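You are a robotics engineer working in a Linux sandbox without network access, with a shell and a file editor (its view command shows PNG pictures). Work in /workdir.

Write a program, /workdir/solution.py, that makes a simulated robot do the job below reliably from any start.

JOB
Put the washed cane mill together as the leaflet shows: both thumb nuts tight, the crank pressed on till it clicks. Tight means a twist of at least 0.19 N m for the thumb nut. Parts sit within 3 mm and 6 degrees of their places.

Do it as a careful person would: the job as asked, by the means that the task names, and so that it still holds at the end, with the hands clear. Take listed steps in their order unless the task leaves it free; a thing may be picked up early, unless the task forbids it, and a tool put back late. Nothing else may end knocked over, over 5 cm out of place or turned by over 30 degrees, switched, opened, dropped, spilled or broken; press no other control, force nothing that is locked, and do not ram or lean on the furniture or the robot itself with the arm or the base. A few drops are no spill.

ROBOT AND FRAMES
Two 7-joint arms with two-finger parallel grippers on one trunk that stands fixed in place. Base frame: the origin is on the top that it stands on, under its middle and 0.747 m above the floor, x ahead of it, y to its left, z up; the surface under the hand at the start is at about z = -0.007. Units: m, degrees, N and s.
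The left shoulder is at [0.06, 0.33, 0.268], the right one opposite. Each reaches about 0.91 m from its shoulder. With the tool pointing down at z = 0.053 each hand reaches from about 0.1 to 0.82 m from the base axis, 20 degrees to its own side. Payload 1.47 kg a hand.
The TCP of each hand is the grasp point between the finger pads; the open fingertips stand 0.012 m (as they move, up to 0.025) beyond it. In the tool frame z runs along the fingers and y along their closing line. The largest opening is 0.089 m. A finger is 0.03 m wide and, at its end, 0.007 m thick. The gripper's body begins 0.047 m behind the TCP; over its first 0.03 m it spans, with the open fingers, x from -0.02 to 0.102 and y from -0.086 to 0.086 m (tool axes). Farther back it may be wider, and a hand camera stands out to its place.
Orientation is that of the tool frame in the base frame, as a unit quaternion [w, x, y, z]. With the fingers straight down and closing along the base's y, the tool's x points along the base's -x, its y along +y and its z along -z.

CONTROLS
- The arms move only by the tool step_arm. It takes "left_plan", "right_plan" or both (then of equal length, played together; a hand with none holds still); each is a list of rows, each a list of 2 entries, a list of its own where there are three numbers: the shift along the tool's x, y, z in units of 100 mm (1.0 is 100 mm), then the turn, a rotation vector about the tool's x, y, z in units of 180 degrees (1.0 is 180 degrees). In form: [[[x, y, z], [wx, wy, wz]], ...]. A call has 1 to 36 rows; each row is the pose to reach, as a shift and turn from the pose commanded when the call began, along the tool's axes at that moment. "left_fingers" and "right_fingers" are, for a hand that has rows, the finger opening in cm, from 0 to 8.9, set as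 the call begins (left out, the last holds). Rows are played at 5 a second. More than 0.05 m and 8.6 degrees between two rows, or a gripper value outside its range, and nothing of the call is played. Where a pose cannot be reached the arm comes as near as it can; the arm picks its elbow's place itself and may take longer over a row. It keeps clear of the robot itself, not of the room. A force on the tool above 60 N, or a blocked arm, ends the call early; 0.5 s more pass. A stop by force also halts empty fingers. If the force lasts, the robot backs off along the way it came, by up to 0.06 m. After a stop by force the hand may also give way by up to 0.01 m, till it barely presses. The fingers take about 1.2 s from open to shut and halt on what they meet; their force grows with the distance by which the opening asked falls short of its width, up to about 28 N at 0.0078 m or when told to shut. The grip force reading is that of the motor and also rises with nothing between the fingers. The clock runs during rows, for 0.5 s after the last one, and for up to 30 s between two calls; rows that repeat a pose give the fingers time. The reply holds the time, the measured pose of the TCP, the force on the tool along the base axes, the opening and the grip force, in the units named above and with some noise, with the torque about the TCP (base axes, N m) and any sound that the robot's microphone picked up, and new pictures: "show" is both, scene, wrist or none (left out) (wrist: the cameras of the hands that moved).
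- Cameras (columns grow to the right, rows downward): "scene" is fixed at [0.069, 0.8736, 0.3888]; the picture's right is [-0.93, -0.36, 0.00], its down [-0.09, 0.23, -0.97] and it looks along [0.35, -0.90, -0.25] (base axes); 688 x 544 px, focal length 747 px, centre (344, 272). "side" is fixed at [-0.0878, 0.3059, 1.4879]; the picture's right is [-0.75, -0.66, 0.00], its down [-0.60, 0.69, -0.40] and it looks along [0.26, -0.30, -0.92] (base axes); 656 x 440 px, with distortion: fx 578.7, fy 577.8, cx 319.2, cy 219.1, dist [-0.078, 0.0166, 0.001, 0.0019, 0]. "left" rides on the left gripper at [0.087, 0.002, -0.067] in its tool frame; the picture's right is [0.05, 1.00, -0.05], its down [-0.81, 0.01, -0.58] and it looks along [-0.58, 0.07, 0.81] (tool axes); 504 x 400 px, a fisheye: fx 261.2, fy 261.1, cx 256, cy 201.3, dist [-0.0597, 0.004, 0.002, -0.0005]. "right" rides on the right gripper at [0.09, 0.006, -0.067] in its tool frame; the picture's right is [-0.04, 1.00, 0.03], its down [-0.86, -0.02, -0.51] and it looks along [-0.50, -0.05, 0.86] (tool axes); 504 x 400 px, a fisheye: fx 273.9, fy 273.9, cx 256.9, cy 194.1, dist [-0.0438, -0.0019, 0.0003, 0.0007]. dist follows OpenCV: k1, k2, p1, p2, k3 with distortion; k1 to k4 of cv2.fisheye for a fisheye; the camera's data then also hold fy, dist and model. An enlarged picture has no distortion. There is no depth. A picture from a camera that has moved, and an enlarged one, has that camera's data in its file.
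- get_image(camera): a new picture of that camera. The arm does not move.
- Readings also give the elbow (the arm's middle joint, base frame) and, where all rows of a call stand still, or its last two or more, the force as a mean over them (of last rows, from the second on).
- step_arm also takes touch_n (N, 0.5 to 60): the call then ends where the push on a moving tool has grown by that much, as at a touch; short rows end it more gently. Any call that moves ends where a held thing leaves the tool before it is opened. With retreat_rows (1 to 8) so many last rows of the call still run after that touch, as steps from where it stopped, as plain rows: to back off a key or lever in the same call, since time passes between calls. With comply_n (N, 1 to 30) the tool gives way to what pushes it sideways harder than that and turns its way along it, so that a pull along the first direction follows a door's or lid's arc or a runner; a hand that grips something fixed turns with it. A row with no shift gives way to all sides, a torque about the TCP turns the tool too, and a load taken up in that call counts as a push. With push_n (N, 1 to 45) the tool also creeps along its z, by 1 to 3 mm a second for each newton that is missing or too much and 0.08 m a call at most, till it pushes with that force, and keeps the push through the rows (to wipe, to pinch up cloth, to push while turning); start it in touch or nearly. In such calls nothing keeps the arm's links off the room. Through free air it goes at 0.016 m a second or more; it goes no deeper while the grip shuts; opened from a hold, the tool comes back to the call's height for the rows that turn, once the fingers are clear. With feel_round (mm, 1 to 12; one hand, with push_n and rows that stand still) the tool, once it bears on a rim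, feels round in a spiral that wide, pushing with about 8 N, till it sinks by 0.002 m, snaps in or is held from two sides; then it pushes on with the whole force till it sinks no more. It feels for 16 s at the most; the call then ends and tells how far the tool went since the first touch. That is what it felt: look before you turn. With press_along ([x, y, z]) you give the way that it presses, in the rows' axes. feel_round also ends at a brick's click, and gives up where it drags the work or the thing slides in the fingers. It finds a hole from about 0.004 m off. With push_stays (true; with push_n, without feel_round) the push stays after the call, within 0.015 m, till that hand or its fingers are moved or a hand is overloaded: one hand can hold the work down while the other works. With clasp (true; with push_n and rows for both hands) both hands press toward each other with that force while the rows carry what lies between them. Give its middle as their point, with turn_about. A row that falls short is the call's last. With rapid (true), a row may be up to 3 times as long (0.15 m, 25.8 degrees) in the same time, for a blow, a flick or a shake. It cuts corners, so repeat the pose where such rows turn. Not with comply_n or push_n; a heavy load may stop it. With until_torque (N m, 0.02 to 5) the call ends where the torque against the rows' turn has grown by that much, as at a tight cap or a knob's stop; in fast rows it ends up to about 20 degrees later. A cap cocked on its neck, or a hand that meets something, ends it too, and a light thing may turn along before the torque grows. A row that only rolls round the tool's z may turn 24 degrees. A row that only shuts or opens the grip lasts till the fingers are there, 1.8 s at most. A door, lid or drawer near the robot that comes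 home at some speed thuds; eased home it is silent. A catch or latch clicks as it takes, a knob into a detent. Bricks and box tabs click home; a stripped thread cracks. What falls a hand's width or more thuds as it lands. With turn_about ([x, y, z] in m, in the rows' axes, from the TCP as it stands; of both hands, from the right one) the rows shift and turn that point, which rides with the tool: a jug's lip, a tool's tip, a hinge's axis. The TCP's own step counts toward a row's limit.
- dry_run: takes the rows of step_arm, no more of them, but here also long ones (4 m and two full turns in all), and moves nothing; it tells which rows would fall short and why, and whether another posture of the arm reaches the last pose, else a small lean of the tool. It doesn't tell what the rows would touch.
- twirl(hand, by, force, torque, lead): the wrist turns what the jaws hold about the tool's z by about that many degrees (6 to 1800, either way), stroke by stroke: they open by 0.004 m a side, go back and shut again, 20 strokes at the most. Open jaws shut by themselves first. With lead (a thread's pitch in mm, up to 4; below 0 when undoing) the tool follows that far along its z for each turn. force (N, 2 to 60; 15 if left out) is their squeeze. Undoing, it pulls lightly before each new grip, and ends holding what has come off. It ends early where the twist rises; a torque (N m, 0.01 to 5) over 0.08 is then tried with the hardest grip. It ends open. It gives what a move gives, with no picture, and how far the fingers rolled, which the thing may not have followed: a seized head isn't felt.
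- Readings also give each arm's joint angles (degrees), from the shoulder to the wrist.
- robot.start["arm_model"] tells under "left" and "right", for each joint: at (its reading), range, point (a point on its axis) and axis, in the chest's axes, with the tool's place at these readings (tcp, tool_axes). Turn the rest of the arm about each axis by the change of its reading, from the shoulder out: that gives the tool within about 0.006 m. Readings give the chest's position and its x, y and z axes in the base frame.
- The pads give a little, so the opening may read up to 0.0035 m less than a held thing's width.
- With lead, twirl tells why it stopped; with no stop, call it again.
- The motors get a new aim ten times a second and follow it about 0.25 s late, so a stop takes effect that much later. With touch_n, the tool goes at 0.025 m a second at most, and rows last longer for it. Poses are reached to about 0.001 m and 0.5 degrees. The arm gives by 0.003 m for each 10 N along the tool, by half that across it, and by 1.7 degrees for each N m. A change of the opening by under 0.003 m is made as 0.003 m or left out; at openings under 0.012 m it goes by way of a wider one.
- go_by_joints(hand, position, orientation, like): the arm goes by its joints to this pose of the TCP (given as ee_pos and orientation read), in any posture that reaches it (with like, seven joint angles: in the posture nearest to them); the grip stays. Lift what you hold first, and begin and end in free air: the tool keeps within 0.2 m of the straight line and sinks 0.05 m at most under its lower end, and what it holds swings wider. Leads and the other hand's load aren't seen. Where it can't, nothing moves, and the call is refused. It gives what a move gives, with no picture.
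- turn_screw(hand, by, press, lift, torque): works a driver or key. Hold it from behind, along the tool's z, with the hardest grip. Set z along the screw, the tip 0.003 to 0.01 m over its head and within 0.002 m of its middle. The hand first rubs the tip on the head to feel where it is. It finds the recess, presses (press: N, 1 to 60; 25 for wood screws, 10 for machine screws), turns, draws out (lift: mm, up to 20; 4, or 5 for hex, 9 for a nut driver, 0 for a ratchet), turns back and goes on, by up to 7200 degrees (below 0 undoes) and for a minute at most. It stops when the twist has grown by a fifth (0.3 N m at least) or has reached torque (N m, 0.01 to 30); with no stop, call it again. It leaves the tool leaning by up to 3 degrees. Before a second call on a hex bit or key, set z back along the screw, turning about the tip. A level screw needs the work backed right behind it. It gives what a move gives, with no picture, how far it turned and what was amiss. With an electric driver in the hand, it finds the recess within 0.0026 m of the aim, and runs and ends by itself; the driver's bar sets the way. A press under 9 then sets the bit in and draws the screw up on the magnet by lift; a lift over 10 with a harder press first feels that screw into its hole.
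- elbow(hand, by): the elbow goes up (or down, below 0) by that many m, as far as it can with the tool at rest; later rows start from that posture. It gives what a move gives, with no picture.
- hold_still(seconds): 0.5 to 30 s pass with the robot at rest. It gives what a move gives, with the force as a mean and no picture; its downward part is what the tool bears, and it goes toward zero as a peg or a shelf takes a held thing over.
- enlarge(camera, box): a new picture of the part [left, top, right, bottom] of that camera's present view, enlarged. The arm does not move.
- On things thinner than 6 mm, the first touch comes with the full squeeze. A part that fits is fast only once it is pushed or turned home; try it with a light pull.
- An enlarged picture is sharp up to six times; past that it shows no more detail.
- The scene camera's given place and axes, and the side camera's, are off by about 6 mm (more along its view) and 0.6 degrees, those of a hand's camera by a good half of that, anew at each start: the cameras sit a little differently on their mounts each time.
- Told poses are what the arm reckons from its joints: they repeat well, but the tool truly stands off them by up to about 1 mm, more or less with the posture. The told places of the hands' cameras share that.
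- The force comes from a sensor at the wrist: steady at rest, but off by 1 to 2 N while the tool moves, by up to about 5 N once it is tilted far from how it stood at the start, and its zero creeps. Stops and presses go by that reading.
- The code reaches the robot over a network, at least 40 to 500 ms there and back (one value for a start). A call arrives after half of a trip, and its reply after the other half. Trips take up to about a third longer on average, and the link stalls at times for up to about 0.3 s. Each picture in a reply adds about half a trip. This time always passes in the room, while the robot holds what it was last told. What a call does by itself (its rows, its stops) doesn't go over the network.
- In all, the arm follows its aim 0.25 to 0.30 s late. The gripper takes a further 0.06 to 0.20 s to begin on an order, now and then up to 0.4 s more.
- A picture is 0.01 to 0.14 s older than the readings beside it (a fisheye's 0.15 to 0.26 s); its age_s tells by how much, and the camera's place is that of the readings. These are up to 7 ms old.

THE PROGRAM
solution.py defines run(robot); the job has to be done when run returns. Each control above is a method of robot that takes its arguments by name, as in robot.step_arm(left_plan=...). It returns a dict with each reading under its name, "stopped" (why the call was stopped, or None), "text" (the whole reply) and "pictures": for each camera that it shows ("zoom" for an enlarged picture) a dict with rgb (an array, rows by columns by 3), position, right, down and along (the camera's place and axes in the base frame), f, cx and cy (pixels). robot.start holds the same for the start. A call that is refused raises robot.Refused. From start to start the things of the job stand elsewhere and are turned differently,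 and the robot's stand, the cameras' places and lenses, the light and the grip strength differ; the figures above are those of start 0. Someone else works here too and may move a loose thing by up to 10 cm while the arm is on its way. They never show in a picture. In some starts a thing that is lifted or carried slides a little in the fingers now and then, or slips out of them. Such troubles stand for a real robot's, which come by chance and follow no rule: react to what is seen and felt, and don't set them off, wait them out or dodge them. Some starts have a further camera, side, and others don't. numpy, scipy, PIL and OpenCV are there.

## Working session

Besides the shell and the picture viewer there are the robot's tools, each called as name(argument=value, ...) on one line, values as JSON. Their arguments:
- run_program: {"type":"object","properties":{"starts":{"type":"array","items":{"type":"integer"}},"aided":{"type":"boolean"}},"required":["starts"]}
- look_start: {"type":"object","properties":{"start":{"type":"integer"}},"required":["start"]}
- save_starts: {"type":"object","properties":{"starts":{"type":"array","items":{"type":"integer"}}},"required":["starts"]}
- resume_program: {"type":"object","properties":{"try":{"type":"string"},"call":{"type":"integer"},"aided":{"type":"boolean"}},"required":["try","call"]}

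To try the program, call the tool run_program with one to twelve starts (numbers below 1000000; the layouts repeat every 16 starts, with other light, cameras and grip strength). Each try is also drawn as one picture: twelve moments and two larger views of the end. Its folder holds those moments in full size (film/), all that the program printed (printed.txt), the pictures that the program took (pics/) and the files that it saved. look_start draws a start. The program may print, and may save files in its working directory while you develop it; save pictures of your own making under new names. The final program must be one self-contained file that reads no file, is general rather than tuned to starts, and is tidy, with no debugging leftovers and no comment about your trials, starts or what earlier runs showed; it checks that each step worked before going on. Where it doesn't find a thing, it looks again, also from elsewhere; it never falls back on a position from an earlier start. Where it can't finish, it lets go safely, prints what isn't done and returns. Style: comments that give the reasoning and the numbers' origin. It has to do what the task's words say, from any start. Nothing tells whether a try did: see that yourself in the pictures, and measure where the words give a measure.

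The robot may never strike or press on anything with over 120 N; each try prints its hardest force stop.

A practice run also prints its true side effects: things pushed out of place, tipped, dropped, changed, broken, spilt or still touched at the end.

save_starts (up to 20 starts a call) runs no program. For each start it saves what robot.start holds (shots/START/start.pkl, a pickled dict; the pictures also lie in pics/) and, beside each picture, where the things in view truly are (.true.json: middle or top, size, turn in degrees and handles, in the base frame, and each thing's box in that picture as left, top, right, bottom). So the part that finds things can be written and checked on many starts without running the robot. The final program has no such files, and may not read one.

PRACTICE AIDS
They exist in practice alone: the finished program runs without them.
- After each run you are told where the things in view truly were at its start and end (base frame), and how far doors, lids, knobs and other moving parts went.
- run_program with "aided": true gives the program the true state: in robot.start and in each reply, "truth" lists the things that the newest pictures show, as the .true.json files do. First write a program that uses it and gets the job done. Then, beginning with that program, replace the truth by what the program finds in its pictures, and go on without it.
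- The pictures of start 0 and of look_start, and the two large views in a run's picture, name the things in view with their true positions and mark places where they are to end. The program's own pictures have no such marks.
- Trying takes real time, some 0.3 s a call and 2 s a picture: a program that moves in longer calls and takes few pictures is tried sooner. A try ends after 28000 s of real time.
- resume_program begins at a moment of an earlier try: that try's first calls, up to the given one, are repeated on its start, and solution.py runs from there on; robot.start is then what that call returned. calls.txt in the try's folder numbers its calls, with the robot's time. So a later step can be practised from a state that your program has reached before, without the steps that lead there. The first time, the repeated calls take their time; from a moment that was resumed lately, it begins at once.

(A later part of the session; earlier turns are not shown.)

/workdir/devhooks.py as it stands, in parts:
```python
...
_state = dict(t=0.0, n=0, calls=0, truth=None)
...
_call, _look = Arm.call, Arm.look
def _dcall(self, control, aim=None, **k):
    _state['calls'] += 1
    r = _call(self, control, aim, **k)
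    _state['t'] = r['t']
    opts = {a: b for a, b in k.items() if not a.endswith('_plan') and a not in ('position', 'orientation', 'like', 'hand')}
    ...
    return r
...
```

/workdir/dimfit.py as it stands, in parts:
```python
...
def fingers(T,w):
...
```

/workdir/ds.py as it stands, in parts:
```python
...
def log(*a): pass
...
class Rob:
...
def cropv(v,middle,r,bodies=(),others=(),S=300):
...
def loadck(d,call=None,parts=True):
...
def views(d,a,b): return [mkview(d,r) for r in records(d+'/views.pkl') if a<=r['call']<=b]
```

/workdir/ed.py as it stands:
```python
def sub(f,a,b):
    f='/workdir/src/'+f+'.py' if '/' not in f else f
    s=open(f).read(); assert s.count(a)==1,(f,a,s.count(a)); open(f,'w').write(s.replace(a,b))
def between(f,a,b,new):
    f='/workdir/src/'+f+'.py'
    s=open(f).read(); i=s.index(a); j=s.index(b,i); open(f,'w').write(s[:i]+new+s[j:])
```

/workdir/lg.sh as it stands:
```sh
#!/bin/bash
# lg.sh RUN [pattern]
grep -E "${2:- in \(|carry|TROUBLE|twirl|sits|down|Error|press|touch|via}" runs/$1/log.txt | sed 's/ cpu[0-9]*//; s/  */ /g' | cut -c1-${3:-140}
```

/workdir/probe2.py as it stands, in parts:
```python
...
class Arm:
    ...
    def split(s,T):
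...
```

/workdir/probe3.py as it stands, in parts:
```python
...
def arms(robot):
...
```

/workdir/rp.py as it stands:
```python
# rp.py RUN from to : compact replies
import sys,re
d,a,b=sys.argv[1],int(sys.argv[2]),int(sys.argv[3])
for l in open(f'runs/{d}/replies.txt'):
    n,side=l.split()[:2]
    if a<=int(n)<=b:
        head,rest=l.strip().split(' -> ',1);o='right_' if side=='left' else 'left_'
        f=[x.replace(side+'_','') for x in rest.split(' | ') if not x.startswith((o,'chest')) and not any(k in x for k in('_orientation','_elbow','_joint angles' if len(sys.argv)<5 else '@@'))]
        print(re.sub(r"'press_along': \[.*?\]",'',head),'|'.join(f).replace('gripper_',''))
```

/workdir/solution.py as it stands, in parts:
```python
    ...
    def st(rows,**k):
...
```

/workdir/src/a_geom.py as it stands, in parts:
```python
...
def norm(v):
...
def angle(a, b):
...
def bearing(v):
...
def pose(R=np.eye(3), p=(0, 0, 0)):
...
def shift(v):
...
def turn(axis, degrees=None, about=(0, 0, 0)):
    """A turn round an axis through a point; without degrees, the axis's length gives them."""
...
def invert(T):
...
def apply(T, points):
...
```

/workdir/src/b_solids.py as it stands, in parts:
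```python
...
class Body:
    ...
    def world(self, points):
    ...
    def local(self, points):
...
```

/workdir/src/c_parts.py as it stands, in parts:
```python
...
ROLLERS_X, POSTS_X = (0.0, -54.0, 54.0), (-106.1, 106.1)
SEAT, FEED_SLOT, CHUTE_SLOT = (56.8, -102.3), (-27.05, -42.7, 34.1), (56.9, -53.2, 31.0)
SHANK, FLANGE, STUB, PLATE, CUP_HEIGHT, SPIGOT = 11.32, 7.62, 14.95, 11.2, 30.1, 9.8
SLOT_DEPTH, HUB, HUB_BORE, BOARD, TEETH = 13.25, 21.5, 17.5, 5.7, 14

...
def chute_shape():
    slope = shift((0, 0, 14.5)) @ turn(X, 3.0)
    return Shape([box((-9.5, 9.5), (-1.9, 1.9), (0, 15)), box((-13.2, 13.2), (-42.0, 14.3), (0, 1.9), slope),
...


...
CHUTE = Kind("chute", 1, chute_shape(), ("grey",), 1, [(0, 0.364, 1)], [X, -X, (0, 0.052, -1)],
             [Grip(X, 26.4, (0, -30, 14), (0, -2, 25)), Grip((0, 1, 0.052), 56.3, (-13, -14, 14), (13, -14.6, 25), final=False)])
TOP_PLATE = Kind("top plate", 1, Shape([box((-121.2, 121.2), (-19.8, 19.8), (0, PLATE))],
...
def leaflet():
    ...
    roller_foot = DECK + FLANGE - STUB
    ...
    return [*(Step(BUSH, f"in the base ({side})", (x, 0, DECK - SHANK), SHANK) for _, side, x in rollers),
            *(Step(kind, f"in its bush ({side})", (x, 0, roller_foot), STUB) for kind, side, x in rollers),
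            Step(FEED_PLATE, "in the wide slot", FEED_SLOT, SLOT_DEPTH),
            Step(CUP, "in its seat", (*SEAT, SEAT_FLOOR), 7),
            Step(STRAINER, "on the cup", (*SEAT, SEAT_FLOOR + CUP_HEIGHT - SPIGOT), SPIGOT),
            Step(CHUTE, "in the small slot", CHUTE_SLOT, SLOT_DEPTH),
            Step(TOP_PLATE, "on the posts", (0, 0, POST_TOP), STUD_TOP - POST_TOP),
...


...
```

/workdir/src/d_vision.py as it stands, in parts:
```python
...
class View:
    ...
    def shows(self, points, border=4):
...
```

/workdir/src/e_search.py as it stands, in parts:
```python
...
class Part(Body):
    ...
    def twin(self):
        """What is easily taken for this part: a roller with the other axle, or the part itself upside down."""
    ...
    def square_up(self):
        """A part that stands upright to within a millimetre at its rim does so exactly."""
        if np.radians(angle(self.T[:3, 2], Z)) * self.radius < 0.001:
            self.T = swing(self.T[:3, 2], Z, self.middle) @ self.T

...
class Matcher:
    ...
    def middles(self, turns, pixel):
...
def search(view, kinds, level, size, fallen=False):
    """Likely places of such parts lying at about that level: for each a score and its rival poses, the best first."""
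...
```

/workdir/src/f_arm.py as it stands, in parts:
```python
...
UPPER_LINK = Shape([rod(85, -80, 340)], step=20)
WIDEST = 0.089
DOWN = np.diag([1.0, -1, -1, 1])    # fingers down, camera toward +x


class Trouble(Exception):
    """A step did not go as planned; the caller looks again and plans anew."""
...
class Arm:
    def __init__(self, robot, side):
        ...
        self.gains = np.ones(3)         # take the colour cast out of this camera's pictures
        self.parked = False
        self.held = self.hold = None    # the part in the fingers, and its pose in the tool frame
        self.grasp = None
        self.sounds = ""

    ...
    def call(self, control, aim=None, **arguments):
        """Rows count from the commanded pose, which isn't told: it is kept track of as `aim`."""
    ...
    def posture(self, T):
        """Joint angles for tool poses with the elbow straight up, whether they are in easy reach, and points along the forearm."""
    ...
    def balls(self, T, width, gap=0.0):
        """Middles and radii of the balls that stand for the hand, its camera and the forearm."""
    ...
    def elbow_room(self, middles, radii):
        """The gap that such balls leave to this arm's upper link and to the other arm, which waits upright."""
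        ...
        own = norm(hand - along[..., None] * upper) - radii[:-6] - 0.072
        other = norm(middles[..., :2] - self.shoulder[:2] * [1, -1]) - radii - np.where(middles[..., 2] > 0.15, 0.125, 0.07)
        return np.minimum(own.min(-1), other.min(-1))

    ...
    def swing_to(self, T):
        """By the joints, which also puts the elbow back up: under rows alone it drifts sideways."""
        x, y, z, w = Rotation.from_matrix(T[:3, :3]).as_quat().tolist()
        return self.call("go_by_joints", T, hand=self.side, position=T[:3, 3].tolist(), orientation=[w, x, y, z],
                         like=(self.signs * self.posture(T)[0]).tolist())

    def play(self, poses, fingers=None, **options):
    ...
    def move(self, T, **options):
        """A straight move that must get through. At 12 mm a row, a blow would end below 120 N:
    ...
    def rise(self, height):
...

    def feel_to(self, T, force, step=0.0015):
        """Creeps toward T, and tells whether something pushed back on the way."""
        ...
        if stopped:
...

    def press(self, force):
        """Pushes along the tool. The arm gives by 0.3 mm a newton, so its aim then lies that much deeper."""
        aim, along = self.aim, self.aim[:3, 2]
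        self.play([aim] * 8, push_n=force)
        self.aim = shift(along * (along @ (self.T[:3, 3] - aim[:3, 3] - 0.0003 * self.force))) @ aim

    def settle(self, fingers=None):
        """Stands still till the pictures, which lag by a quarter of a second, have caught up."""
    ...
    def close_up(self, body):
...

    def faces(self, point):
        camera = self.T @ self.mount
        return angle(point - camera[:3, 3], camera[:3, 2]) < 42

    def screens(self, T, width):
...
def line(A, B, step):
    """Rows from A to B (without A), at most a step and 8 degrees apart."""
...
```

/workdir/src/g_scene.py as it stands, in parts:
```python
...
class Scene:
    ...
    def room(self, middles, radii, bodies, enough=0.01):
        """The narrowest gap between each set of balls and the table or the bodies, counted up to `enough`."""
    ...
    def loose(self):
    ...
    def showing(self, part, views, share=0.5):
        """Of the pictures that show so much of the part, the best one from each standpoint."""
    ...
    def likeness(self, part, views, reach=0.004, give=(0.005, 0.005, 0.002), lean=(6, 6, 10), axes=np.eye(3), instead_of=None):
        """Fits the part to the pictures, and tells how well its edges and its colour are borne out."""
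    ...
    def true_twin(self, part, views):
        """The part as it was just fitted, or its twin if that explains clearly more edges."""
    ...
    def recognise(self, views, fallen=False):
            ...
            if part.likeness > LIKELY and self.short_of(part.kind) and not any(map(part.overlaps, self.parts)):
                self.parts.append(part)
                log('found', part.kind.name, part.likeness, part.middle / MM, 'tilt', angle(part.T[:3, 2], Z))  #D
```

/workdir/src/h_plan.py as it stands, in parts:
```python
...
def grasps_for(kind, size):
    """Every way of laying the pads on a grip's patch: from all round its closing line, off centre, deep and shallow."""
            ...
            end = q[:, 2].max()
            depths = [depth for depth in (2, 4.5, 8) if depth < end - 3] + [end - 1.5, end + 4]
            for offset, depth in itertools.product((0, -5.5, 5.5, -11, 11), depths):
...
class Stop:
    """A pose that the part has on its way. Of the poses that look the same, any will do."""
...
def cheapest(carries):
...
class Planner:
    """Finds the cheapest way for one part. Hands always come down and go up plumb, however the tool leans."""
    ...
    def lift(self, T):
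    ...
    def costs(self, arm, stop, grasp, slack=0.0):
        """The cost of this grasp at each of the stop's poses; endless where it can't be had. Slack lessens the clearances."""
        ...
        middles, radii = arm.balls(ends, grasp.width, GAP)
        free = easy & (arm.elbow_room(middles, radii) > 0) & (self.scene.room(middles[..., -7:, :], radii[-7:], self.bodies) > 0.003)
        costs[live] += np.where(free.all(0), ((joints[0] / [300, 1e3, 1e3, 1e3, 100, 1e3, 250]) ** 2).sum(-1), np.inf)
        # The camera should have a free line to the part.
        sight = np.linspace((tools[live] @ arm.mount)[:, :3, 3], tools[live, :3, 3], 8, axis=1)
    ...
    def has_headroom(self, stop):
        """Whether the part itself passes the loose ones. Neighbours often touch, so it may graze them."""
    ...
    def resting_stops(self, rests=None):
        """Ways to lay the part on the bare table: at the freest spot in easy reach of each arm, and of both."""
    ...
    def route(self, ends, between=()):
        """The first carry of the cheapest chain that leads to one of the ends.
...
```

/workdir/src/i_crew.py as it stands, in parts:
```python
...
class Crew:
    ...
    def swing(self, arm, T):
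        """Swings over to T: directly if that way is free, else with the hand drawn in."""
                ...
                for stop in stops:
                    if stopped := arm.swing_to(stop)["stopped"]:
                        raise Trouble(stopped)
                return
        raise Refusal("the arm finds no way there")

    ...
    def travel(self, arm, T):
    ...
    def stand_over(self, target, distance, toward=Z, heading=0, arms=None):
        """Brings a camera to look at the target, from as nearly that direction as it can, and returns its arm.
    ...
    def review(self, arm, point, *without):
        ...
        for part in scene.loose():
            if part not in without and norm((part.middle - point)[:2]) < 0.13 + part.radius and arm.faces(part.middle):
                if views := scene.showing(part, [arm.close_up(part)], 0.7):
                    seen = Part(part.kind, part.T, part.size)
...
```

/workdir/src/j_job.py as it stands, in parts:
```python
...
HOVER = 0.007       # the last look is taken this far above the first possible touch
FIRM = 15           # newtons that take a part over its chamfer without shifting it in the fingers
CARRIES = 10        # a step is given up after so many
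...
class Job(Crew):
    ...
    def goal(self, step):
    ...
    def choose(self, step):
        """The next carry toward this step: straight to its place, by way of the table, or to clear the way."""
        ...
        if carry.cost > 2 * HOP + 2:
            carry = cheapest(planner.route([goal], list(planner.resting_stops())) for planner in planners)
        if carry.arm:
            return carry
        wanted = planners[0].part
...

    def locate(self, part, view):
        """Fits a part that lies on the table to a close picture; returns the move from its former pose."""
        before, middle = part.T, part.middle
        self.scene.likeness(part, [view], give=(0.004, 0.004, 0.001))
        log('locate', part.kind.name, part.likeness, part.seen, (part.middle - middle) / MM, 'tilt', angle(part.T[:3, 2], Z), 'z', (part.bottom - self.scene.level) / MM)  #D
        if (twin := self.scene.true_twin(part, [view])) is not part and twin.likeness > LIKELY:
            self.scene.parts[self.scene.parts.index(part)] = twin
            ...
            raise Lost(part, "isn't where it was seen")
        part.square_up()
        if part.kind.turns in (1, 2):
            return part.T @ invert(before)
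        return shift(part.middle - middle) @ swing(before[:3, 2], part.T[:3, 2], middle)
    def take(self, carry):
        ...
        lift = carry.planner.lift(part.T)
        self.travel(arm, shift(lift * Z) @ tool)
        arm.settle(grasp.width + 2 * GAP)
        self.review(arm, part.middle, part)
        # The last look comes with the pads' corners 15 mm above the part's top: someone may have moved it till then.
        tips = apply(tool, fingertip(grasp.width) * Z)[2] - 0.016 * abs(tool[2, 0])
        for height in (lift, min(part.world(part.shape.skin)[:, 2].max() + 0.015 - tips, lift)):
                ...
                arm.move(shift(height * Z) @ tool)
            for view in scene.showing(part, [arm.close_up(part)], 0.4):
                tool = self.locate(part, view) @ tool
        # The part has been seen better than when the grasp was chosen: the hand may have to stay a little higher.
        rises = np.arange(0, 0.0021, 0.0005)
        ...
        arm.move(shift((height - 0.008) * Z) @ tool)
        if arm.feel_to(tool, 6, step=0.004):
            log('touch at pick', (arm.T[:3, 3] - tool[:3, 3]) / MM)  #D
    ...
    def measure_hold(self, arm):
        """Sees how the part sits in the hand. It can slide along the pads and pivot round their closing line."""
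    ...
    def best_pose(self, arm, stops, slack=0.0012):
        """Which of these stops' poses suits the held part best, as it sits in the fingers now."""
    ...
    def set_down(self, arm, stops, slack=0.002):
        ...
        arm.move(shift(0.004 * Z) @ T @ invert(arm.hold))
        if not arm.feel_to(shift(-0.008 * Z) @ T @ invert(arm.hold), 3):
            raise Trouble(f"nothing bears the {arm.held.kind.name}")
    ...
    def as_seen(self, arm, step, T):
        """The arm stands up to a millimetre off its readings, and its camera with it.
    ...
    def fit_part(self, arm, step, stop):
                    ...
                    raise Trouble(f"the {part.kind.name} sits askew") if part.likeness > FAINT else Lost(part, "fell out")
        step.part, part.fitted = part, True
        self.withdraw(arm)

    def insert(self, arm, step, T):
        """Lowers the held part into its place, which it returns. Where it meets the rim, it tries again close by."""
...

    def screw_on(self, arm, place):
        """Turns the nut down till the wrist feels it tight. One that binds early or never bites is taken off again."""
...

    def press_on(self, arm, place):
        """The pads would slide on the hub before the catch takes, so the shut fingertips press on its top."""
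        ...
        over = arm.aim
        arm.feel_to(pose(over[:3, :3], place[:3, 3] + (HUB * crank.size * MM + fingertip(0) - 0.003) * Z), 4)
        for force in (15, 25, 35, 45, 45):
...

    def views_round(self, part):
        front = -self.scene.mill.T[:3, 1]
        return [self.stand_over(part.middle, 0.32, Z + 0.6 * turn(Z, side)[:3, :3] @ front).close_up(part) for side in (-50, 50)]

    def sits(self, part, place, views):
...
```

```bash
cd /workdir && export OPENBLAS_NUM_THREADS=1 && cat >> ds.py <<'EOF'
def loadjob(d,call):
    n=int(d.split('start')[-1]);rob=Rob(0);rob.start.update(pickle.load(open(d+'/start.pkl','rb')))
    job=Job(rob);job.scene=sc=loadck(d,call);ck=sc.ck
    for s,i in zip(job.steps,ck['steps']): s.part=None if i is None else sc.parts[i]
    for a,x in zip(job.arms,ck['arms']): vars(a).update(x)
    return job,next((s for s in job.steps if not s.part),None)
EOF
python3 - <<'EOF'
from ds import *
np.set_printoptions(precision=3,suppress=True,linewidth=200)
for d,c in (('runs/022_start3',154),('runs/022_start4',400)):
    job,step=loadjob(d,c)
    ca=job.choose(step);arm=ca.arm
    for T0,P in ((ca.tool,ca.planner.part.T),):
        T=shift(ca.planner.lift(P)*Z)@T0
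        m,r=arm.balls(T,0.089)
        print(step.name,arm.side,T[:3,3],'heading',bearing(T[:3,0]),arm.posture(T)[0],arm.elbow_room(m,r), (norm(m[:,:2]-arm.shoulder[:2]*[1,-1])-r).min(), m[np.argmin(norm(m[:,:2]-arm.shoulder[:2]*[1,-1])-r)])
    co=ca.planner.costs(arm,ca.stop,ca.grasp);T=shift(ca.planner.lift(ca.stop.T)*Z)@ca.stop.poses[co.argmin()]@ca.grasp.T
    m,r=arm.balls(T,0.089)
    print('  end',T[:3,3],'heading',bearing(T[:3,0]),arm.posture(T)[0],arm.elbow_room(m,r), (norm(m[:,:2]-arm.shoulder[:2]*[1,-1])-r).min(), m[np.argmin(norm(m[:,:2]-arm.shoulder[:2]*[1,-1])-r)])
EOF
python3 rp.py 022_start4 424 445 x | grep go_by | sed 's/|[a-z]* joints allow[^|]*//; s/|ft_force.*|joint ang/|joint ang/' | cut -c1-200; grep -E "^(401|402|436|437) " runs/022_start4/replies.txt | grep -o "left_joint[^|]*| left_elbow[^|]*"
```

```text
bush in the base (left) right [0.24  0.221 0.223] heading 73.78135369408047 [71.695 21.058  0.    90.296  0.596 68.313 -2.306] -0.006647881524866908 0.11835211847513309 [0.16  0.243 0.285]
  end [0.342 0.151 0.223] heading 57.88618233467766 [59.651 17.069  0.    95.896 -0.121 67.039  1.812] 0.11136622706176308 0.23636622706176308 [0.271 0.196 0.284]
strainer on the cup right [ 0.234 -0.356  0.229] heading -15.074240127556557 [ -9.492 -47.81   -0.    153.223   0.787  90.259   5.378] 0.08110323056598158 0.5957711331277137 [-0.05  -0.312  0.501]
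  end [0.24  0.153 0.229] heading 120.22625883064907 [ 74.355  16.872   0.     94.257 -10.912  79.599 -42.89 ] 0.0031364101162606184 0.12813641011626062 [0.187 0.25  0.281]
425 right go_by_joints {} t: 735.3|ee_pos: [0.1312, -0.0391, 0.3778]|joint angles: [73.9, -33.4, 1.4, 122.4, 1.0, 91.0, -1.0]
426 right go_by_joints {} t: 736.6|ee_pos: [0.1013, -0.0331, 0.3782]|joint angles: [81.7, -33.4, 0.2, 122.4, 0.1, 90.9, -0.3]
427 right go_by_joints {} t: 738.4|ee_pos: [0.1203, 0.1008, 0.229]|joint angles: [78.3, -6.2, 3.7, 123.6, 0.1, 62.9, 6.9]
439 right go_by_joints {} t: 759.8|ee_pos: [0.1285, -0.0381, 0.3777]|joint angles: [75.0, -33.3, 1.2, 122.4, 0.7, 91.0, -0.8]
440 right go_by_joints {} t: 761.8|ee_pos: [0.2425, 0.149, 0.2294]|joint angles: [69.1, 8.2, 0.1, 106.7, -0.1, 65.2, -36.8]
left_joint angles: [-67.4, -10.5, -2.2, 103.5, -0.5, 87.1, 0.4] | left_elbow: [0.0569, 0.3289, 0.566] 
left_joint angles: [-67.4, -10.5, -2.2, 103.5, -0.5, 87.1, 0.4] | left_elbow: [0.0571, 0.3289, 0.5657] 
left_joint angles: [-67.4, -10.5, -2.2, 103.5, -0.5, 87.1, 0.4] | left_elbow: [0.0571, 0.3289, 0.5657] 
```

```bash
cd /workdir && export OPENBLAS_NUM_THREADS=1 && for s in 0 1; do ./lg.sh 022_start$s "top plate|feed plate" 170 | grep -v "get at" | head -9; done; python3 - <<'EOF'
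from ds import *
np.set_printoptions(precision=2,suppress=True,linewidth=200)
for d in ('runs/022_start0','runs/022_start1','runs/022_start4','runs/022_start7'):
    job,step=loadjob(d,9999);sc=job.scene
    print(d,step.name)
    for p in sc.parts:
        if p.kind is step.kind or p.fitted and step.kind is BUSH: print('   ',p.kind.name,p.fitted,sc.mill.local(p.T[:3,3]),'tilt',angle(p.T[:3,2],Z).round(1),round(p.likeness,2))
EOF
```

```text
[119s c127] found top plate 0.95 [ 200.2 -431.33 13.29] tilt 0.54
[119s c127] found feed plate 0.94 [ 331.98 -521.33 34.1 ] tilt 0.25
[650s c537] == carry feed plate in the wide slot | feed plate [ 331.98 -521.33 34.1 ] right cost 5.62 w 47.1 lean 0.25 0.03 final
[654s c540] review top plate 0.92 was 0.95 [-0.29 0.02 0.27]
[654s c546] locate feed plate 0.98 108 [ 0.12 -0.16 0.11] tilt 0.49 z 5.66
[659s c548] locate feed plate 0.98 189 [ 0.29 0.33 -0.28] tilt 0.05 z 5.57
[684s c567] sits feed plate 0.92 67 [-1.22 0.5 -1.84] 0.71
[691s c571] review top plate 0.96 was 0.95 [-0.09 0.2 0.38]
[784s c647] review top plate 0.95 was 0.95 [ 0. 0.24 -0.54]
[128s c129] found top plate 0.92 [ 235.44 -216.88 18.69] tilt 0.58
[128s c129] found feed plate 0.87 [ 367.26 -255.91 38.51] tilt 179.76
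runs/022_start0 top plate on the posts
    top plate False [301.43 -78.14  14.35] tilt 3.2 0.83
runs/022_start1 feed plate in the wide slot
    feed plate False [338.84  62.38  76.53] tilt 179.8 0.87
runs/022_start4 bush in the top plate (middle)
    top plate True [ -0.31  -0.43 131.1 ] tilt 0.3 0.83
    strainer True [  56.72 -102.15   24.74] tilt 0.0 0.92
    feed plate True [-26.74 -43.23  33.39] tilt 0.0 0.87
    bush False [ 227.86 -182.59    0.52] tilt 0.4 0.89
    chute True [ 56.45 -51.39  30.07] tilt 0.3 0.89
    cup True [  55.96 -102.05    4.34] tilt 0.1 0.88
    bush True [-54.39   0.55  36.3 ] tilt 0.2 0.98
    bush False [-436.49 -175.06   -0.29] tilt 0.8 0.85
    bush True [54.83  0.6  37.39] tilt 0.5 0.97
    bush True [-0.21  0.67 35.9 ] tilt 0.2 0.98
    bush False [-297.25 -191.2     0.31] tilt 0.4 0.77
    short-axle roller True [-53.88   0.86  39.69] tilt 0.1 0.81
    long-axle roller True [-0.04 -0.1  39.19] tilt 0.1 0.77
    short-axle roller True [53.76  0.14 40.61] tilt 0.2 0.82
runs/022_start7 bush in the top plate (middle)
    strainer True [  55.49 -101.61   24.44] tilt 0.1 0.93
    feed plate True [-26.77 -44.09  32.64] tilt 0.6 0.78
    bush True [54.67  0.91 36.33] tilt 0.1 0.97
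    cup True [  56.64 -101.57    4.29] tilt 0.1 0.94
    bush False [-184.49 -200.98   -0.26] tilt 0.6 0.84
    chute True [ 56.85 -51.47  29.65] tilt 0.3 0.87
    bush False [-101.47   61.72    0.31] tilt 0.2 0.83
    bush True [ 0.75  0.62 36.21] tilt 0.2 0.97
    bush True [-53.14   1.36  36.11] tilt 0.1 0.98
    top plate True [  0.44  -0.05 131.16] tilt 0.1 0.83
    bush False [-132.45  -91.53    0.08] tilt 0.8 0.81
    short-axle roller True [54.04  0.9  39.91] tilt 0.0 0.79
    short-axle roller True [-55.53   1.07  39.37] tilt 0.1 0.85
    long-axle roller True [-0.43  0.12 39.16] tilt 0.1 0.77
```

```bash
cd /workdir && export OPENBLAS_NUM_THREADS=1 && ./lg.sh 022_start0 "top plate" 170 | grep -v "get at" | tail -6; python3 - <<'EOF'
from ds import *
d='runs/022_start1'
job,step=loadjob(d,9999);sc=job.scene
p=[p for p in sc.parts if p.kind is FEED_PLATE][0]
vs=[v for v in views(d,30,129) if v.shows(p.middle) and v.f>1000]
vs=sc.showing(p,vs)
ims=[cropv(v,p.middle,0.05,[p],[],S=330) for v in vs]
d='runs/022_start0'
job,step=loadjob(d,9999);sc=job.scene
p=[p for p in sc.parts if p.kind is TOP_PLATE][0]
import re
c=[int(re.search(r' c(\d+)',l).group(1)) for l in open(d+'/log.txt') if "isn't where" in l][0]
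for v in views(d,c,c): ims.append(cv2.resize(v.rgb,(330,330)))
cv2.imwrite('v/a.png',np.hstack(ims)[...,::-1])
EOF
```

```text
[654s c540] review top plate 0.92 was 0.95 [-0.29 0.02 0.27]
[691s c571] review top plate 0.96 was 0.95 [-0.09 0.2 0.38]
[784s c647] review top plate 0.95 was 0.95 [ 0. 0.24 -0.54]
[864s c708] review top plate 0.21 was 0.95 [ 0.8 -1.17 -1.11]
[864s c708] TROUBLE the top plate isn't where it was seen
[895s c731] found top plate 0.83 [ 200.02 -431.28 12.72] tilt 3.24
```

View /workdir/v/a.png

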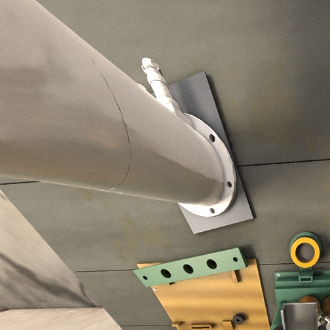

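```bash
cd /workdir && export OPENBLAS_NUM_THREADS=1 && python3 - <<'EOF'
from ds import *
d='runs/022_start1'
job,step=loadjob(d,9999);sc=job.scene
p=[p for p in sc.parts if p.kind is FEED_PLATE][0]
vs=[v for v in views(d,30,129) if v.shows(p.middle)]
vs=sc.showing(p,vs)
t=p.twin()
print(sc.likeness(p,vs),p.evidence,p.seen,sc.likeness(t,vs,reach=0.002,instead_of=p),t.evidence,t.seen)
ims=[cropv(v,p.middle,0.05,[p],[],S=300) for v in vs]
cv2.imwrite('v/a.png',np.hstack(ims)[...,::-1])
EOF
```

```text
0.8530546992549166 330 432 0.9035853562274189 364 432
```

View /workdir/v/a.png

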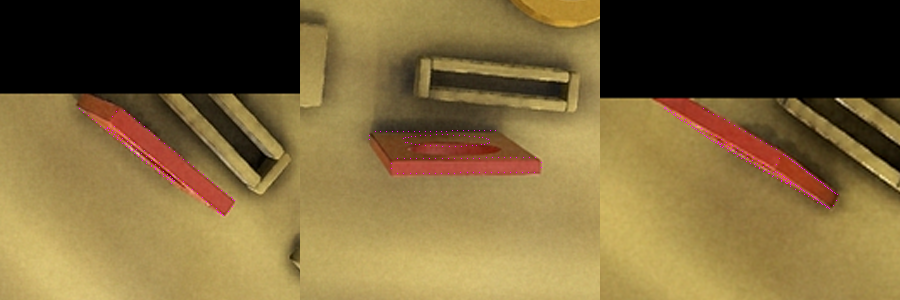

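```bash
cd /workdir && for s in 0 5 6; do for c in $(grep "slipped" runs/022_start$s/log.txt | sed 's/.* c\([0-9]*\) .*/\1/'); do python3 rp.py 022_start$s $((c-1)) $c | sed 's/|[a-z]* joints allow[^|]*//; s/|ft_force.*|width/|width/; s/|head pan[^|]*//' | cut -c1-190; done; done; ./lg.sh 022_start0 "carry|found|TROUBLE" 130 | sed -n '/slipped/,$p' | head -24
```

```text
579 right step_arm {'right_fingers': 0.0} t: 700.9|ee_pos: [0.4452, -0.4183, 0.0297]|width: 0.0508|force: 27.2
603 right step_arm {'right_fingers': 0.0} t: 727.5|ee_pos: [0.4399, -0.481, 0.0316]|width: 0.0504|force: 26.4
654 right step_arm {'right_fingers': 0.0} t: 792.7|ee_pos: [0.2787, -0.6652, 0.0257]|width: 0.0528|force: 27.2
241 left step_arm {'left_fingers': 0.0} t: 316.9|ee_pos: [0.5788, 0.0086, 0.0287]|width: 0.0269|force: 27.4
290 right step_arm {'right_fingers': 0.0} t: 389.9|ee_pos: [0.1845, 0.0082, 0.0284]|width: 0.0276|force: 28.0
583 right step_arm {'right_fingers': 0.0} t: 804.3|ee_pos: [0.1198, 0.0005, 0.0363]|width: 0.0256|force: 27.8
[494s c417] TROUBLE the bush slipped out of the fingers
[508s c430] found bush 0.78 [493.97 372.22 4.56] tilt 70.27
[508s c430] == carry bush in the base (right) | bush [243.78 -83.84 2.5 ] left cost 5.88 w 26.5 lean 0.13 0.03 final
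[544s c458] == carry long-axle roller in its bush (middle) | long-axle roller [342.84 360.39 60.82] left cost 4.39 w 11.3 lean 0.5
[579s c482] == carry short-axle roller in its bush (left) | short-axle roller [ 480.11 -137.03 48.95] right cost 4.52 w 11.3 lean 
[617s c510] == carry short-axle roller in its bush (right) | short-axle roller [138.25 -1.15 49.58] right cost 4.58 w 11.3 lean 0.
[650s c537] == carry feed plate in the wide slot | feed plate [ 331.98 -521.33 34.1 ] right cost 5.62 w 47.1 lean 0.25 0.03 final
[687s c568] == carry cup in its seat | cup [ 443.59 -414.81 8.19] right cost 5.59 w 49.3 lean 15.22 14.97 final
[701s c580] TROUBLE the cup slipped out of the fingers
[714s c593] found cup 0.84 [ 441.05 -476.61 8.59] tilt 0.27
[714s c593] == carry cup in its seat | cup [ 441.05 -476.61 8.59] right cost 5.72 w 49.3 lean 15.03 14.97 final
[728s c604] TROUBLE the cup slipped out of the fingers
[741s c617] found cup 0.85 [ 441.12 -477.25 8.63] tilt 0.13
[741s c617] == carry cup in its seat | cup [ 441.12 -477.25 8.63] right cost 5.73 w 49.3 lean 15.07 14.97 final
[779s c644] == carry strainer on the cup | strainer [ 275.86 -659.75 2.61] right cost 6.4 w 52.0 lean 14.93 14.97 final
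[793s c655] TROUBLE the strainer slipped out of the fingers
[804s c668] found strainer 0.93 [ 306.12 -693.46 2.83] tilt 0.17
[804s c668] == carry strainer on the cup | strainer [ 306.12 -693.46 2.83] right cost 6.39 w 52.0 lean 14.92 14.97 final
[841s c694] == carry chute in the small slot | chute [ 406.86 -663.1 3.74] right cost 5.91 w 26.4 lean 18.83 0.03 final
[864s c708] TROUBLE the top plate isn't where it was seen
[895s c731] found top plate 0.83 [ 200.02 -431.28 12.72] tilt 3.24
[895s c731] == carry chute in the small slot | chute [ 499.88 -120.03 3.77] left cost 5.07 w 26.4 lean 19.95 0.03 final
[957s c779] TROUBLE the fingers can't get at the top plate
[957s c779] TROUBLE the fingers can't get at the top plate
```

```bash
cd /workdir && export OPENBLAS_NUM_THREADS=1 && ./lg.sh 022_start0 "carry|hold|host| in \(|sits" 110 | sed -n '/c731/,$p' | head -24; python3 - <<'EOF'
from ds import *
import re
d='runs/022_start0'
job,step=loadjob(d,9999);sc=job.scene
p=[p for p in sc.parts if p.kind is CHUTE][0]
L=[l for l in open(d+'/log.txt')]
cs=[int(re.search(r' c(\d+)',l).group(1)) for l in L if '] host' in l or 'sits chute' in l]
cs=[c for c in cs if c>731]
ims=[]
for c in (cs[0],cs[0]+4,cs[-1]):
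    v=views(d,c,c)[0]
    ims.append(cropv(v,sc.mill.world((57,-60,46)),0.04,[p,sc.mill] if c==cs[-1] else [sc.mill],[],S=450)[::-1,::-1])
cv2.imwrite('v/a.png',np.hstack(ims)[...,::-1])
EOF
```

```text
[895s c731] == carry chute in the small slot | chute [ 499.88 -120.03 3.77] left cost 5.07 w 26.4 lean 19.95 0
[914s c742] hold 0.7 104 [ 0.4 -0.19 -0.7 ] [-0.32 0.64 -0.18]
[920s c745] hold 0.7 106 [-0.42 0.06 -0.35] [-0.18 1.18 -0.11]
[925s c749] hold 0.65 104 [ 0.31 -0.27 0.11] [0.17 0.26 0.55]
[925s c750] host 0.49 130 [ 0.05 0.1 -0.23]
[929s c752] in (0, 0) [-0.64 -0.23 3.41] [ 1.2 4.4 -8.36]
[930s c753] in (0, 0) [-0.65 -0.33 3.21] [ 0.95 4.04 -7.95]
[930s c754] hold 0.67 105 [-0.32 0.17 0.54] [ 0.06 -0.24 0.18]
[931s c756] hold 0.67 104 [ 0.35 -0.25 -0.06] [ 0.17 0.08 -0.04]
[931s c757] host 0.5 126 [-0.05 -0.05 -0.29]
[935s c759] in (-1, 0) [-1.16 -0.52 12.47] [ 0.84 -0.64 0.97]
[938s c760] in (-1, 0) [-1.05 -0.44 3.07] [ 3.32 1.94 -6.63]
[938s c761] in (-1, 0) [-1.06 -0.57 2.87] [ 3.21 1.76 -6.22]
[938s c762] hold 0.7 104 [-0.12 0.43 0.09] [ 0.11 -0.38 0.04]
[940s c764] hold 0.7 104 [ 0.1 -0.14 -0.01] [ 0.2 0.16 -0.07]
[940s c765] host 0.53 131 [-0.15 0.16 -0.46]
[944s c767] in (1, 0) [-1.23 -0.05 3.65] [-1.35 3.32 -7.86]
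[945s c768] in (1, 0) [-1.24 -0.15 3.45] [-1.72 2.88 -7.54]
[945s c769] hold 0.71 104 [-0.02 -0.16 0.4 ] [ 0.09 -0.17 0.12]
[946s c771] hold 0.67 104 [ 0.3 -0.02 -0.32] [ 0.18 0.1 -0.01]
[946s c772] host 0.48 125 [ 0.24 -0.04 -0.06]
[950s c774] in (-0.5, 0.7) [-0.96 0.05 1.29] [-0.21 -0.67 -4. ]
[950s c775] hold 0.67 104 [0.14 0.21 0.25] [ 0.04 -0.08 0.08]
[954s c778] sits chute 0.95 197 [0.84 0.33 0.34] 0.29
```

View /workdir/v/a.png

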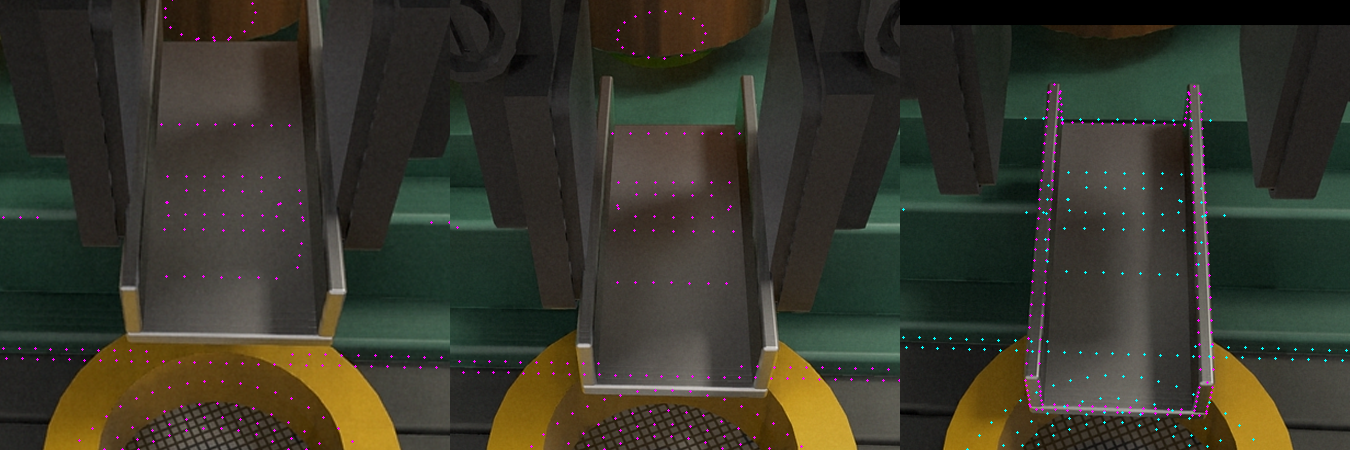

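```bash
cd /workdir && python3 - <<'EOF'
import sys; sys.path.insert(0,'/workdir')
from ed import *
# --- parts
sub('c_parts','slope = shift((0, 0, 14.5))','slope = shift((0, 1.2, 14.5))')
sub('c_parts','(-27.05, -42.7, 34.1), (56.9, -53.2, 31.0)','(-27.05, -42.7, 33.3), (56.9, -53.2, 30.2)')
sub('c_parts','= 13.25, 21.5','= 14.05, 21.5')
sub('c_parts','(-13, -14, 14), (13, -14.6, 25)','(-13, -12.8, 14), (13, -13.4, 25)')
sub('c_parts','(x, 0, roller_foot), STUB) for','(x, 0, roller_foot), STUB, proud=4) for')
sub('c_parts','FEED_SLOT, SLOT_DEPTH),','FEED_SLOT, SLOT_DEPTH, proud=5),')
sub('c_parts','CHUTE_SLOT, SLOT_DEPTH),','CHUTE_SLOT, SLOT_DEPTH, proud=5),')
sub('e_search','''        """A part that stands upright to within a millimetre at its rim does so exactly."""
        if np.radians(angle(self.T[:3, 2], Z)) * self.radius < 0.001:
''','''        """A part that stands upright to within what the cameras err by does so exactly."""
        if np.ptp(self.world(self.shape.skin * [1, 1, 0])[:, 2]) < 0.0026:
''')
sub('g_scene','''                self.parts.append(part)
''','''                part.square_up()
                self.parts.append(part)
''')
# --- arm
between('f_arm','    def feel_to','    def press','''    def feel_down(self, T, force, step=0.001):
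        """Lines up over T and creeps down to it; tells whether something pushed back on the way."""
        start = shift((self.aim - T)[2, 3] * Z) @ T
        if not np.allclose(start, self.aim, atol=[0.01, 0.01, 0.01, 0.0003]):
            self.play(line(self.aim, start, 0.002))
        stopped = self.play(line(self.aim, T, step), touch_n=force)["stopped"]
        if stopped:
            self.aim = shift((self.T - T)[2, 3] * Z) @ T
        return bool(stopped)

''')
sub('f_arm','''        self.parked = False
''','''        self.parked = False
        self.refused = []               # poses that the robot would not go to
''')
sub('f_arm','''        return self.call("go_by_joints", T, hand=self.side, position=T[:3, 3].tolist(), orientation=[w, x, y, z],
                         like=(self.signs * self.posture(T)[0]).tolist())
''','''        reply = self.call("go_by_joints", T, hand=self.side, position=T[:3, 3].tolist(), orientation=[w, x, y, z],
                          like=(self.signs * self.posture(T)[0]).tolist())
        if reply["stopped"]:
            raise Trouble(reply["stopped"])
''')
sub('f_arm','0.125, 0.07)','0.132, 0.07)')
sub('i_crew','''                    if stopped := arm.swing_to(stop)["stopped"]:
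                        raise Trouble(stopped)
                return
''','''                    arm.swing_to(stop)
                return
        arm.refused.append(T)
''')
sub('h_plan','''        free = easy & (arm.elbow_room(middles, radii) > 0) & (self.scene.room(middles[..., -7:, :], radii[-7:], self.bodies) > 0.003)
        costs[live] += np.where(free.all(0), ((joints[0] / [300, 1e3, 1e3, 1e3, 100, 1e3, 250]) ** 2).sum(-1), np.inf)
''','''        elbow_room = arm.elbow_room(middles, radii)
        free = easy & (elbow_room > 0) & (self.scene.room(middles[..., -7:, :], radii[-7:], self.bodies) > 0.003)
        costs[live] += np.where(free.all(0), ((joints[0] / [300, 1e3, 1e3, 1e3, 100, 1e3, 250]) ** 2).sum(-1), np.inf)
        # The robot may refuse to come close to itself, and is likely to where it did before.
        costs[live] += np.maximum(1 - elbow_room.min(0) / 0.03, 0)
        for T in arm.refused:
            costs[live] += 3 * np.maximum(1 - norm(((ends[1] - T) @ arm.mount)[:, :3, 3]) / 0.12, 0)
''')
sub('i_crew','''            if part not in without and norm((part.middle - point)[:2]) < 0.13 + part.radius and arm.faces(part.middle):
''','''            skin = part.world(part.shape.skin)
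            if part not in without and norm((skin - point)[:, :2]).min() < 0.13 and arm.faces(skin).all():
''')
sub('f_arm','''    def faces(self, point):
        camera = self.T @ self.mount
        return angle(point - camera[:3, 3], camera[:3, 2]) < 42
''','''    def faces(self, points):
        camera = self.T @ self.mount
        return angle(points - camera[:3, 3], camera[:3, 2]) < 42
''')
# --- job
between('j_job','FIRM = 15','PITCH','''GENTLY = 6          # newtons: with the overshoot, just under the 10 that make a part pivot between the pads
CARRIES = 10        # a step is given up after so many
# A part finds its hole from 0.6 mm off. One camera errs mostly along its line of sight, so the tries (mm) spread that way.
TRIES = ((0.2, 0), (1.1, 0), (-0.7, 0), (0.6, 0.7), (0.6, -0.7), (-0.3, 0.7), (-0.3, -0.7), (2, 0), (-1.6, 0), (0.2, 1.4), (0.2, -1.4))
''')
sub('j_job','''            carry = cheapest(planner.route([goal], list(planner.resting_stops())) for planner in planners)
        if carry.arm:
''','''            for planner in planners:
                self.locate(planner.part, self.views_round(planner.part, (-120, 0, 120)))
            carry = cheapest(planner.route([goal], list(planner.resting_stops())) for planner in planners)
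        if not carry.arm:
            rests = step.kind.rests + step.kind.falls
            carry = cheapest(planner.route([goal], list(planner.resting_stops(rests))) for planner in planners)
        if carry.arm:
''')
sub('j_job','''    def locate(self, part, view):
        """Fits a part that lies on the table to a close picture; returns the move from its former pose."""
        before, middle = part.T, part.middle
        self.scene.likeness(part, [view], give=(0.004, 0.004, 0.001))
''','''    def locate(self, part, views):
        """Fits a part that lies on the table to close pictures; returns the move from its former pose."""
        before, middle = part.T, part.middle
        if not (views := self.scene.showing(part, views, 0.4)):
            return np.eye(4)
        self.scene.likeness(part, views, give=(0.004, 0.004, 0.001))
''')
sub('j_job','true_twin(part, [view])','true_twin(part, views)')
sub('j_job','''            for view in scene.showing(part, [arm.close_up(part)], 0.4):
                tool = self.locate(part, view) @ tool
''','''            tool = self.locate(part, [arm.close_up(part)]) @ tool
''')
sub('j_job','''        self.travel(arm, shift(lift * Z) @ tool)
        arm.settle(grasp.width + 2 * GAP)
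''','''        arm.settle(grasp.width + 2 * GAP)
        self.travel(arm, shift(lift * Z) @ tool)
        arm.settle()
''')
sub('j_job','arm.feel_to(tool, 6, step=0.004)','arm.feel_down(tool, GENTLY, step=0.004)')
sub('j_job','arm.feel_to(shift(-0.008','arm.feel_down(shift(-0.008')
sub('j_job','arm.feel_to(pose(over','arm.feel_down(pose(over')
between('j_job','    def insert','    def screw_on','''    def lower(self, arm, tool, home, unloaded):
        """Goes down while the part still sinks, since a chamfer often gives way just as the touch ends the move.
        The hand yields to sideways force, whose friction would hold the part up."""
        before = np.inf
        while home < arm.held.T[2, 3] < before - 0.0004:
            before = arm.held.T[2, 3]
            arm.feel_down(shift(-0.002 * Z) @ tool, GENTLY)
            log('in', (0, 0), (arm.T[:3, 3] - tool[:3, 3]) @ np.array([np.cross(Z, arm.T[:3, 1]), arm.T[:3, 1], Z]).T / MM, (arm.force - unloaded) @ arm.T[:3, :3])  #D
            tool = shift(GIVE * (arm.force - unloaded) * [1, 1, 0]) @ tool
        return tool

    def insert(self, arm, step, T):
        """Lowers the held part into its place, which it returns. Where it meets the rim, it tries again close by."""
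        part, above = arm.held, shift((step.entry * arm.held.size * MM + 0.003) * Z)
        for x, y in TRIES:
            self.measure_hold(arm)
            place, across = self.as_seen(arm, step, self.best_pose(arm, [Stop(T, 1)], 0.002)), arm.T[:3, 1]
            tool = shift((x * np.cross(Z, across) + y * across) * MM) @ place @ invert(arm.hold)
            arm.move(above @ tool)
            log('try', (x, y))  #D
            home, unloaded = place[2, 3] + step.proud * MM, arm.force
            tool = self.lower(arm, tool, home, unloaded)
            # Turned parts aren't quite round: one that binds goes in after a small twist.
            for twist in (turn(Z, degrees, place[:3, 3]) for degrees in (7, -7) if not step.kind.turns):
                if part.T[2, 3] > home:
                    with contextlib.suppress(Refusal):
                        self.best_pose(arm, [Stop(twist @ T, 1)], 0.002)
                        log('twist')  #D
                        arm.rise(0.002 + arm.T[2, 3] - arm.aim[2, 3])
                        self.lower(arm, twist @ tool, home, unloaded)
            # The hand may also have got down because the part gave way in the fingers.
            self.measure_hold(arm)
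            if part.T[2, 3] < home + 0.0005 and angle(part.T[:3, 2], Z) < 5:
                return place
            arm.rise((above @ tool - arm.aim)[2, 3])
        raise Trouble(f"the {step.kind.name} won't go in")

''')
sub('f_arm','''WIDEST = 0.089
''','''WIDEST = 0.089
GIVE = 0.0003       # metres that the arm gives for each newton
''')
sub('f_arm','''The arm gives by 0.3 mm a newton, so its aim then lies that much deeper."""''','''The arm gives, so its aim then lies that much deeper than the tool."""''')
sub('f_arm','0.0003 * self.force','GIVE * self.force')
sub('j_job','''    def views_round(self, part):
        front = -self.scene.mill.T[:3, 1]
        return [self.stand_over(part.middle, 0.32, Z + 0.6 * turn(Z, side)[:3, :3] @ front).close_up(part) for side in (-50, 50)]
''','''    def views_round(self, part, sides=(-50, 50)):
        front = -self.scene.mill.T[:3, 1]
        return [self.stand_over(part.middle, 0.38, Z + 0.6 * turn(Z, side)[:3, :3] @ front).close_up(part) for side in sides]
''')
sub('j_job','''        step.part, part.fitted = part, True
''','''        # From here on, the drawing tells its place better than the pictures do.
        part.T = pose((swing(part.T[:3, 2], T[:3, 2]) @ part.T)[:3, :3], T[:3, 3])
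        step.part, part.fitted = part, True
''')
EOF
cat >> devhooks.py <<'EOF'
_print = print
def print(*a, **k):
    if 'file' in k: _print(*a, **k)
    elif a[0] != 'Setback:' and not _state.get('said'): _state['said'] = 1; _print(*a)
EOF
python3 - <<'EOF'
import sys; sys.path.insert(0,'/workdir')
from ed import *
sub('/workdir/devhooks.py','''    r = _call(self, control, aim, **k)
''','''    try: r = _call(self, control, aim, **k)
    except Refusal as e:
        _state['calls'] -= 1; log('REFUSED', str(e)[:200], self.side, k.get('position'), k.get('like')); raise
''')
EOF
export OPENBLAS_NUM_THREADS=1; python3 - <<'EOF'
from ds import *
for d in ('runs/022_start0','runs/022_start4','runs/022_start7','runs/022_start1'):
    job,step=loadjob(d,9999);sc=job.scene
    for s in job.steps:
        if s.part: s.part.T=pose((swing(s.part.T[:3,2],Z)@s.part.T)[:3,:3],job.goal(s)[:3,3])
    for p in sc.loose(): p.square_up()
    job.views_round=lambda *a:[]
    t=time.time()
    try: c=job.choose(step);print(d,step.name,c.cost,c.arm.side,time.time()-t)
    except Trouble as e: print(d,e,time.time()-t)
EOF
```

```text
runs/022_start0 the fingers can't get at the top plate 10.442322969436646
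runs/022_start4 bush in the top plate (middle) 6.8806392973581385 left 1.5304949283599854
runs/022_start7 bush in the top plate (middle) 6.992641800795657 right 3.870906352996826
runs/022_start1 feed plate in the wide slot 5.71382720020672 left 1.9156458377838135
```

```bash
cd /workdir && export OPENBLAS_NUM_THREADS=1; python3 - <<'EOF'
from ed import *
sub('e_search','if np.ptp(self.world(self.shape.skin * [1, 1, 0])[:, 2]) < 0.0026:','if self.T[2, 2] > 0 and np.ptp(self.world(self.shape.skin * [1, 1, 0])[:, 2]) < 0.0026:')
from ds import *
np.set_printoptions(precision=2,suppress=True,linewidth=200)
d='runs/022_start0'
job,step=loadjob(d,9999);sc=job.scene
for s in job.steps:
    if s.part: s.part.T=pose((swing(s.part.T[:3,2],Z)@s.part.T)[:3,:3],job.goal(s)[:3,3])
p=[p for p in sc.parts if p.kind is TOP_PLATE][0]; p.square_up(); print(angle(p.T[:3,2],Z))
pl=Planner(job,p);goal=Stop(job.goal(step),2,True);st=Stop(p.T,2)
print(pl.has_headroom(st),pl.has_headroom(goal))
G=grasps_for(TOP_PLATE,p.size)
for arm in job.arms:
    a=np.array([pl.costs(arm,st,g).min() for g in G]);b=np.array([pl.costs(arm,goal,g).min() for g in G])
    print(arm.side,np.isfinite(a).sum(),np.isfinite(b).sum(),np.isfinite(a+b).sum(),len(G))
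arm=job.arms[1]
for g in G:
    if angle(g.T[:3,2],-Z)<1 and abs(g.T[0,3])<1e-4:
        tools=st.poses@g.T;ends=np.array([tools,shift(pl.lift(p.T)*Z)@tools]);j,e,_=arm.posture(ends);m,r=arm.balls(ends,g.width,GAP)
        print(g.T[2,3],e.ravel(),arm.elbow_room(m,r).ravel()*1000,j.reshape(-1,7)[:2],sc.room(apply(tools,g.hand[:,:3]),g.hand[:,3],pl.bodies)*1000);break
print(p.middle,arm.shoulder)
EOF
```

```text
3.240072071373696
True True
left 0 39 0 324
right 7 39 0 324
0.027564794418612076 [False False False False] [62.33 62.33 44.12 44.12] [[ -34.34  -38.61   -0.    185.59   -2.84   35.83   59.1 ]
 [ -34.34  -38.61   -0.    185.59   -2.84   35.83 -120.9 ]] [9.96 9.96]
[ 0.2  -0.43  0.01] [ 0.06 -0.33  0.27]
```

```bash
cd /workdir && export OPENBLAS_NUM_THREADS=1; cat > t1.py <<'EOF'
from ds import *
np.set_printoptions(precision=2,suppress=True,linewidth=200)
d='runs/022_start0'
job,step=loadjob(d,9999);sc=job.scene
for s in job.steps:
    if s.part: s.part.T=pose((swing(s.part.T[:3,2],Z)@s.part.T)[:3,:3],job.goal(s)[:3,3])
p=[p for p in sc.parts if p.kind is TOP_PLATE][0]; p.T=swing(p.T[:3,2],Z,p.middle)@p.T
pl=Planner(job,p);goal=Stop(job.goal(step),2,True);st=Stop(p.T,2)
G=grasps_for(TOP_PLATE,p.size)
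arm=job.arms[1]
a=np.array([pl.costs(arm,st,g).min() for g in G]);b=np.array([pl.costs(arm,goal,g).min() for g in G])
print(arm.side,np.isfinite(a).sum(),np.isfinite(b).sum(),np.isfinite(a+b).sum(),len(G))
print([(round(angle(g.T[:3,2],-Z)),round(x+y+g.cost,1)) for g,x,y in zip(G,a,b) if np.isfinite(x+y)])
print([len(grasps_for(k,1.0)) for k in KINDS])
EOF
python3 t1.py; python3 - <<'EOF'
from ed import *
sub('h_plan','for depth in (2, 4.5, 8) if depth < end - 3]','for depth in (-2.5, 0, 2, 4.5, 8) if depth < end - 3]')
EOF
python3 t1.py
```

```text
right 9 39 0 324
[]
[241, 486, 355, 1499, 660, 235, 2232, 336, 247, 1922]
right 16 73 7 436
[(30, np.float64(3.7)), (30, np.float64(3.9)), (30, np.float64(4.8)), (30, np.float64(4.2)), (30, np.float64(4.6)), (30, np.float64(5.1)), (30, np.float64(5.5))]
[326, 634, 497, 2014, 948, 322, 2968, 456, 317, 2566]
```

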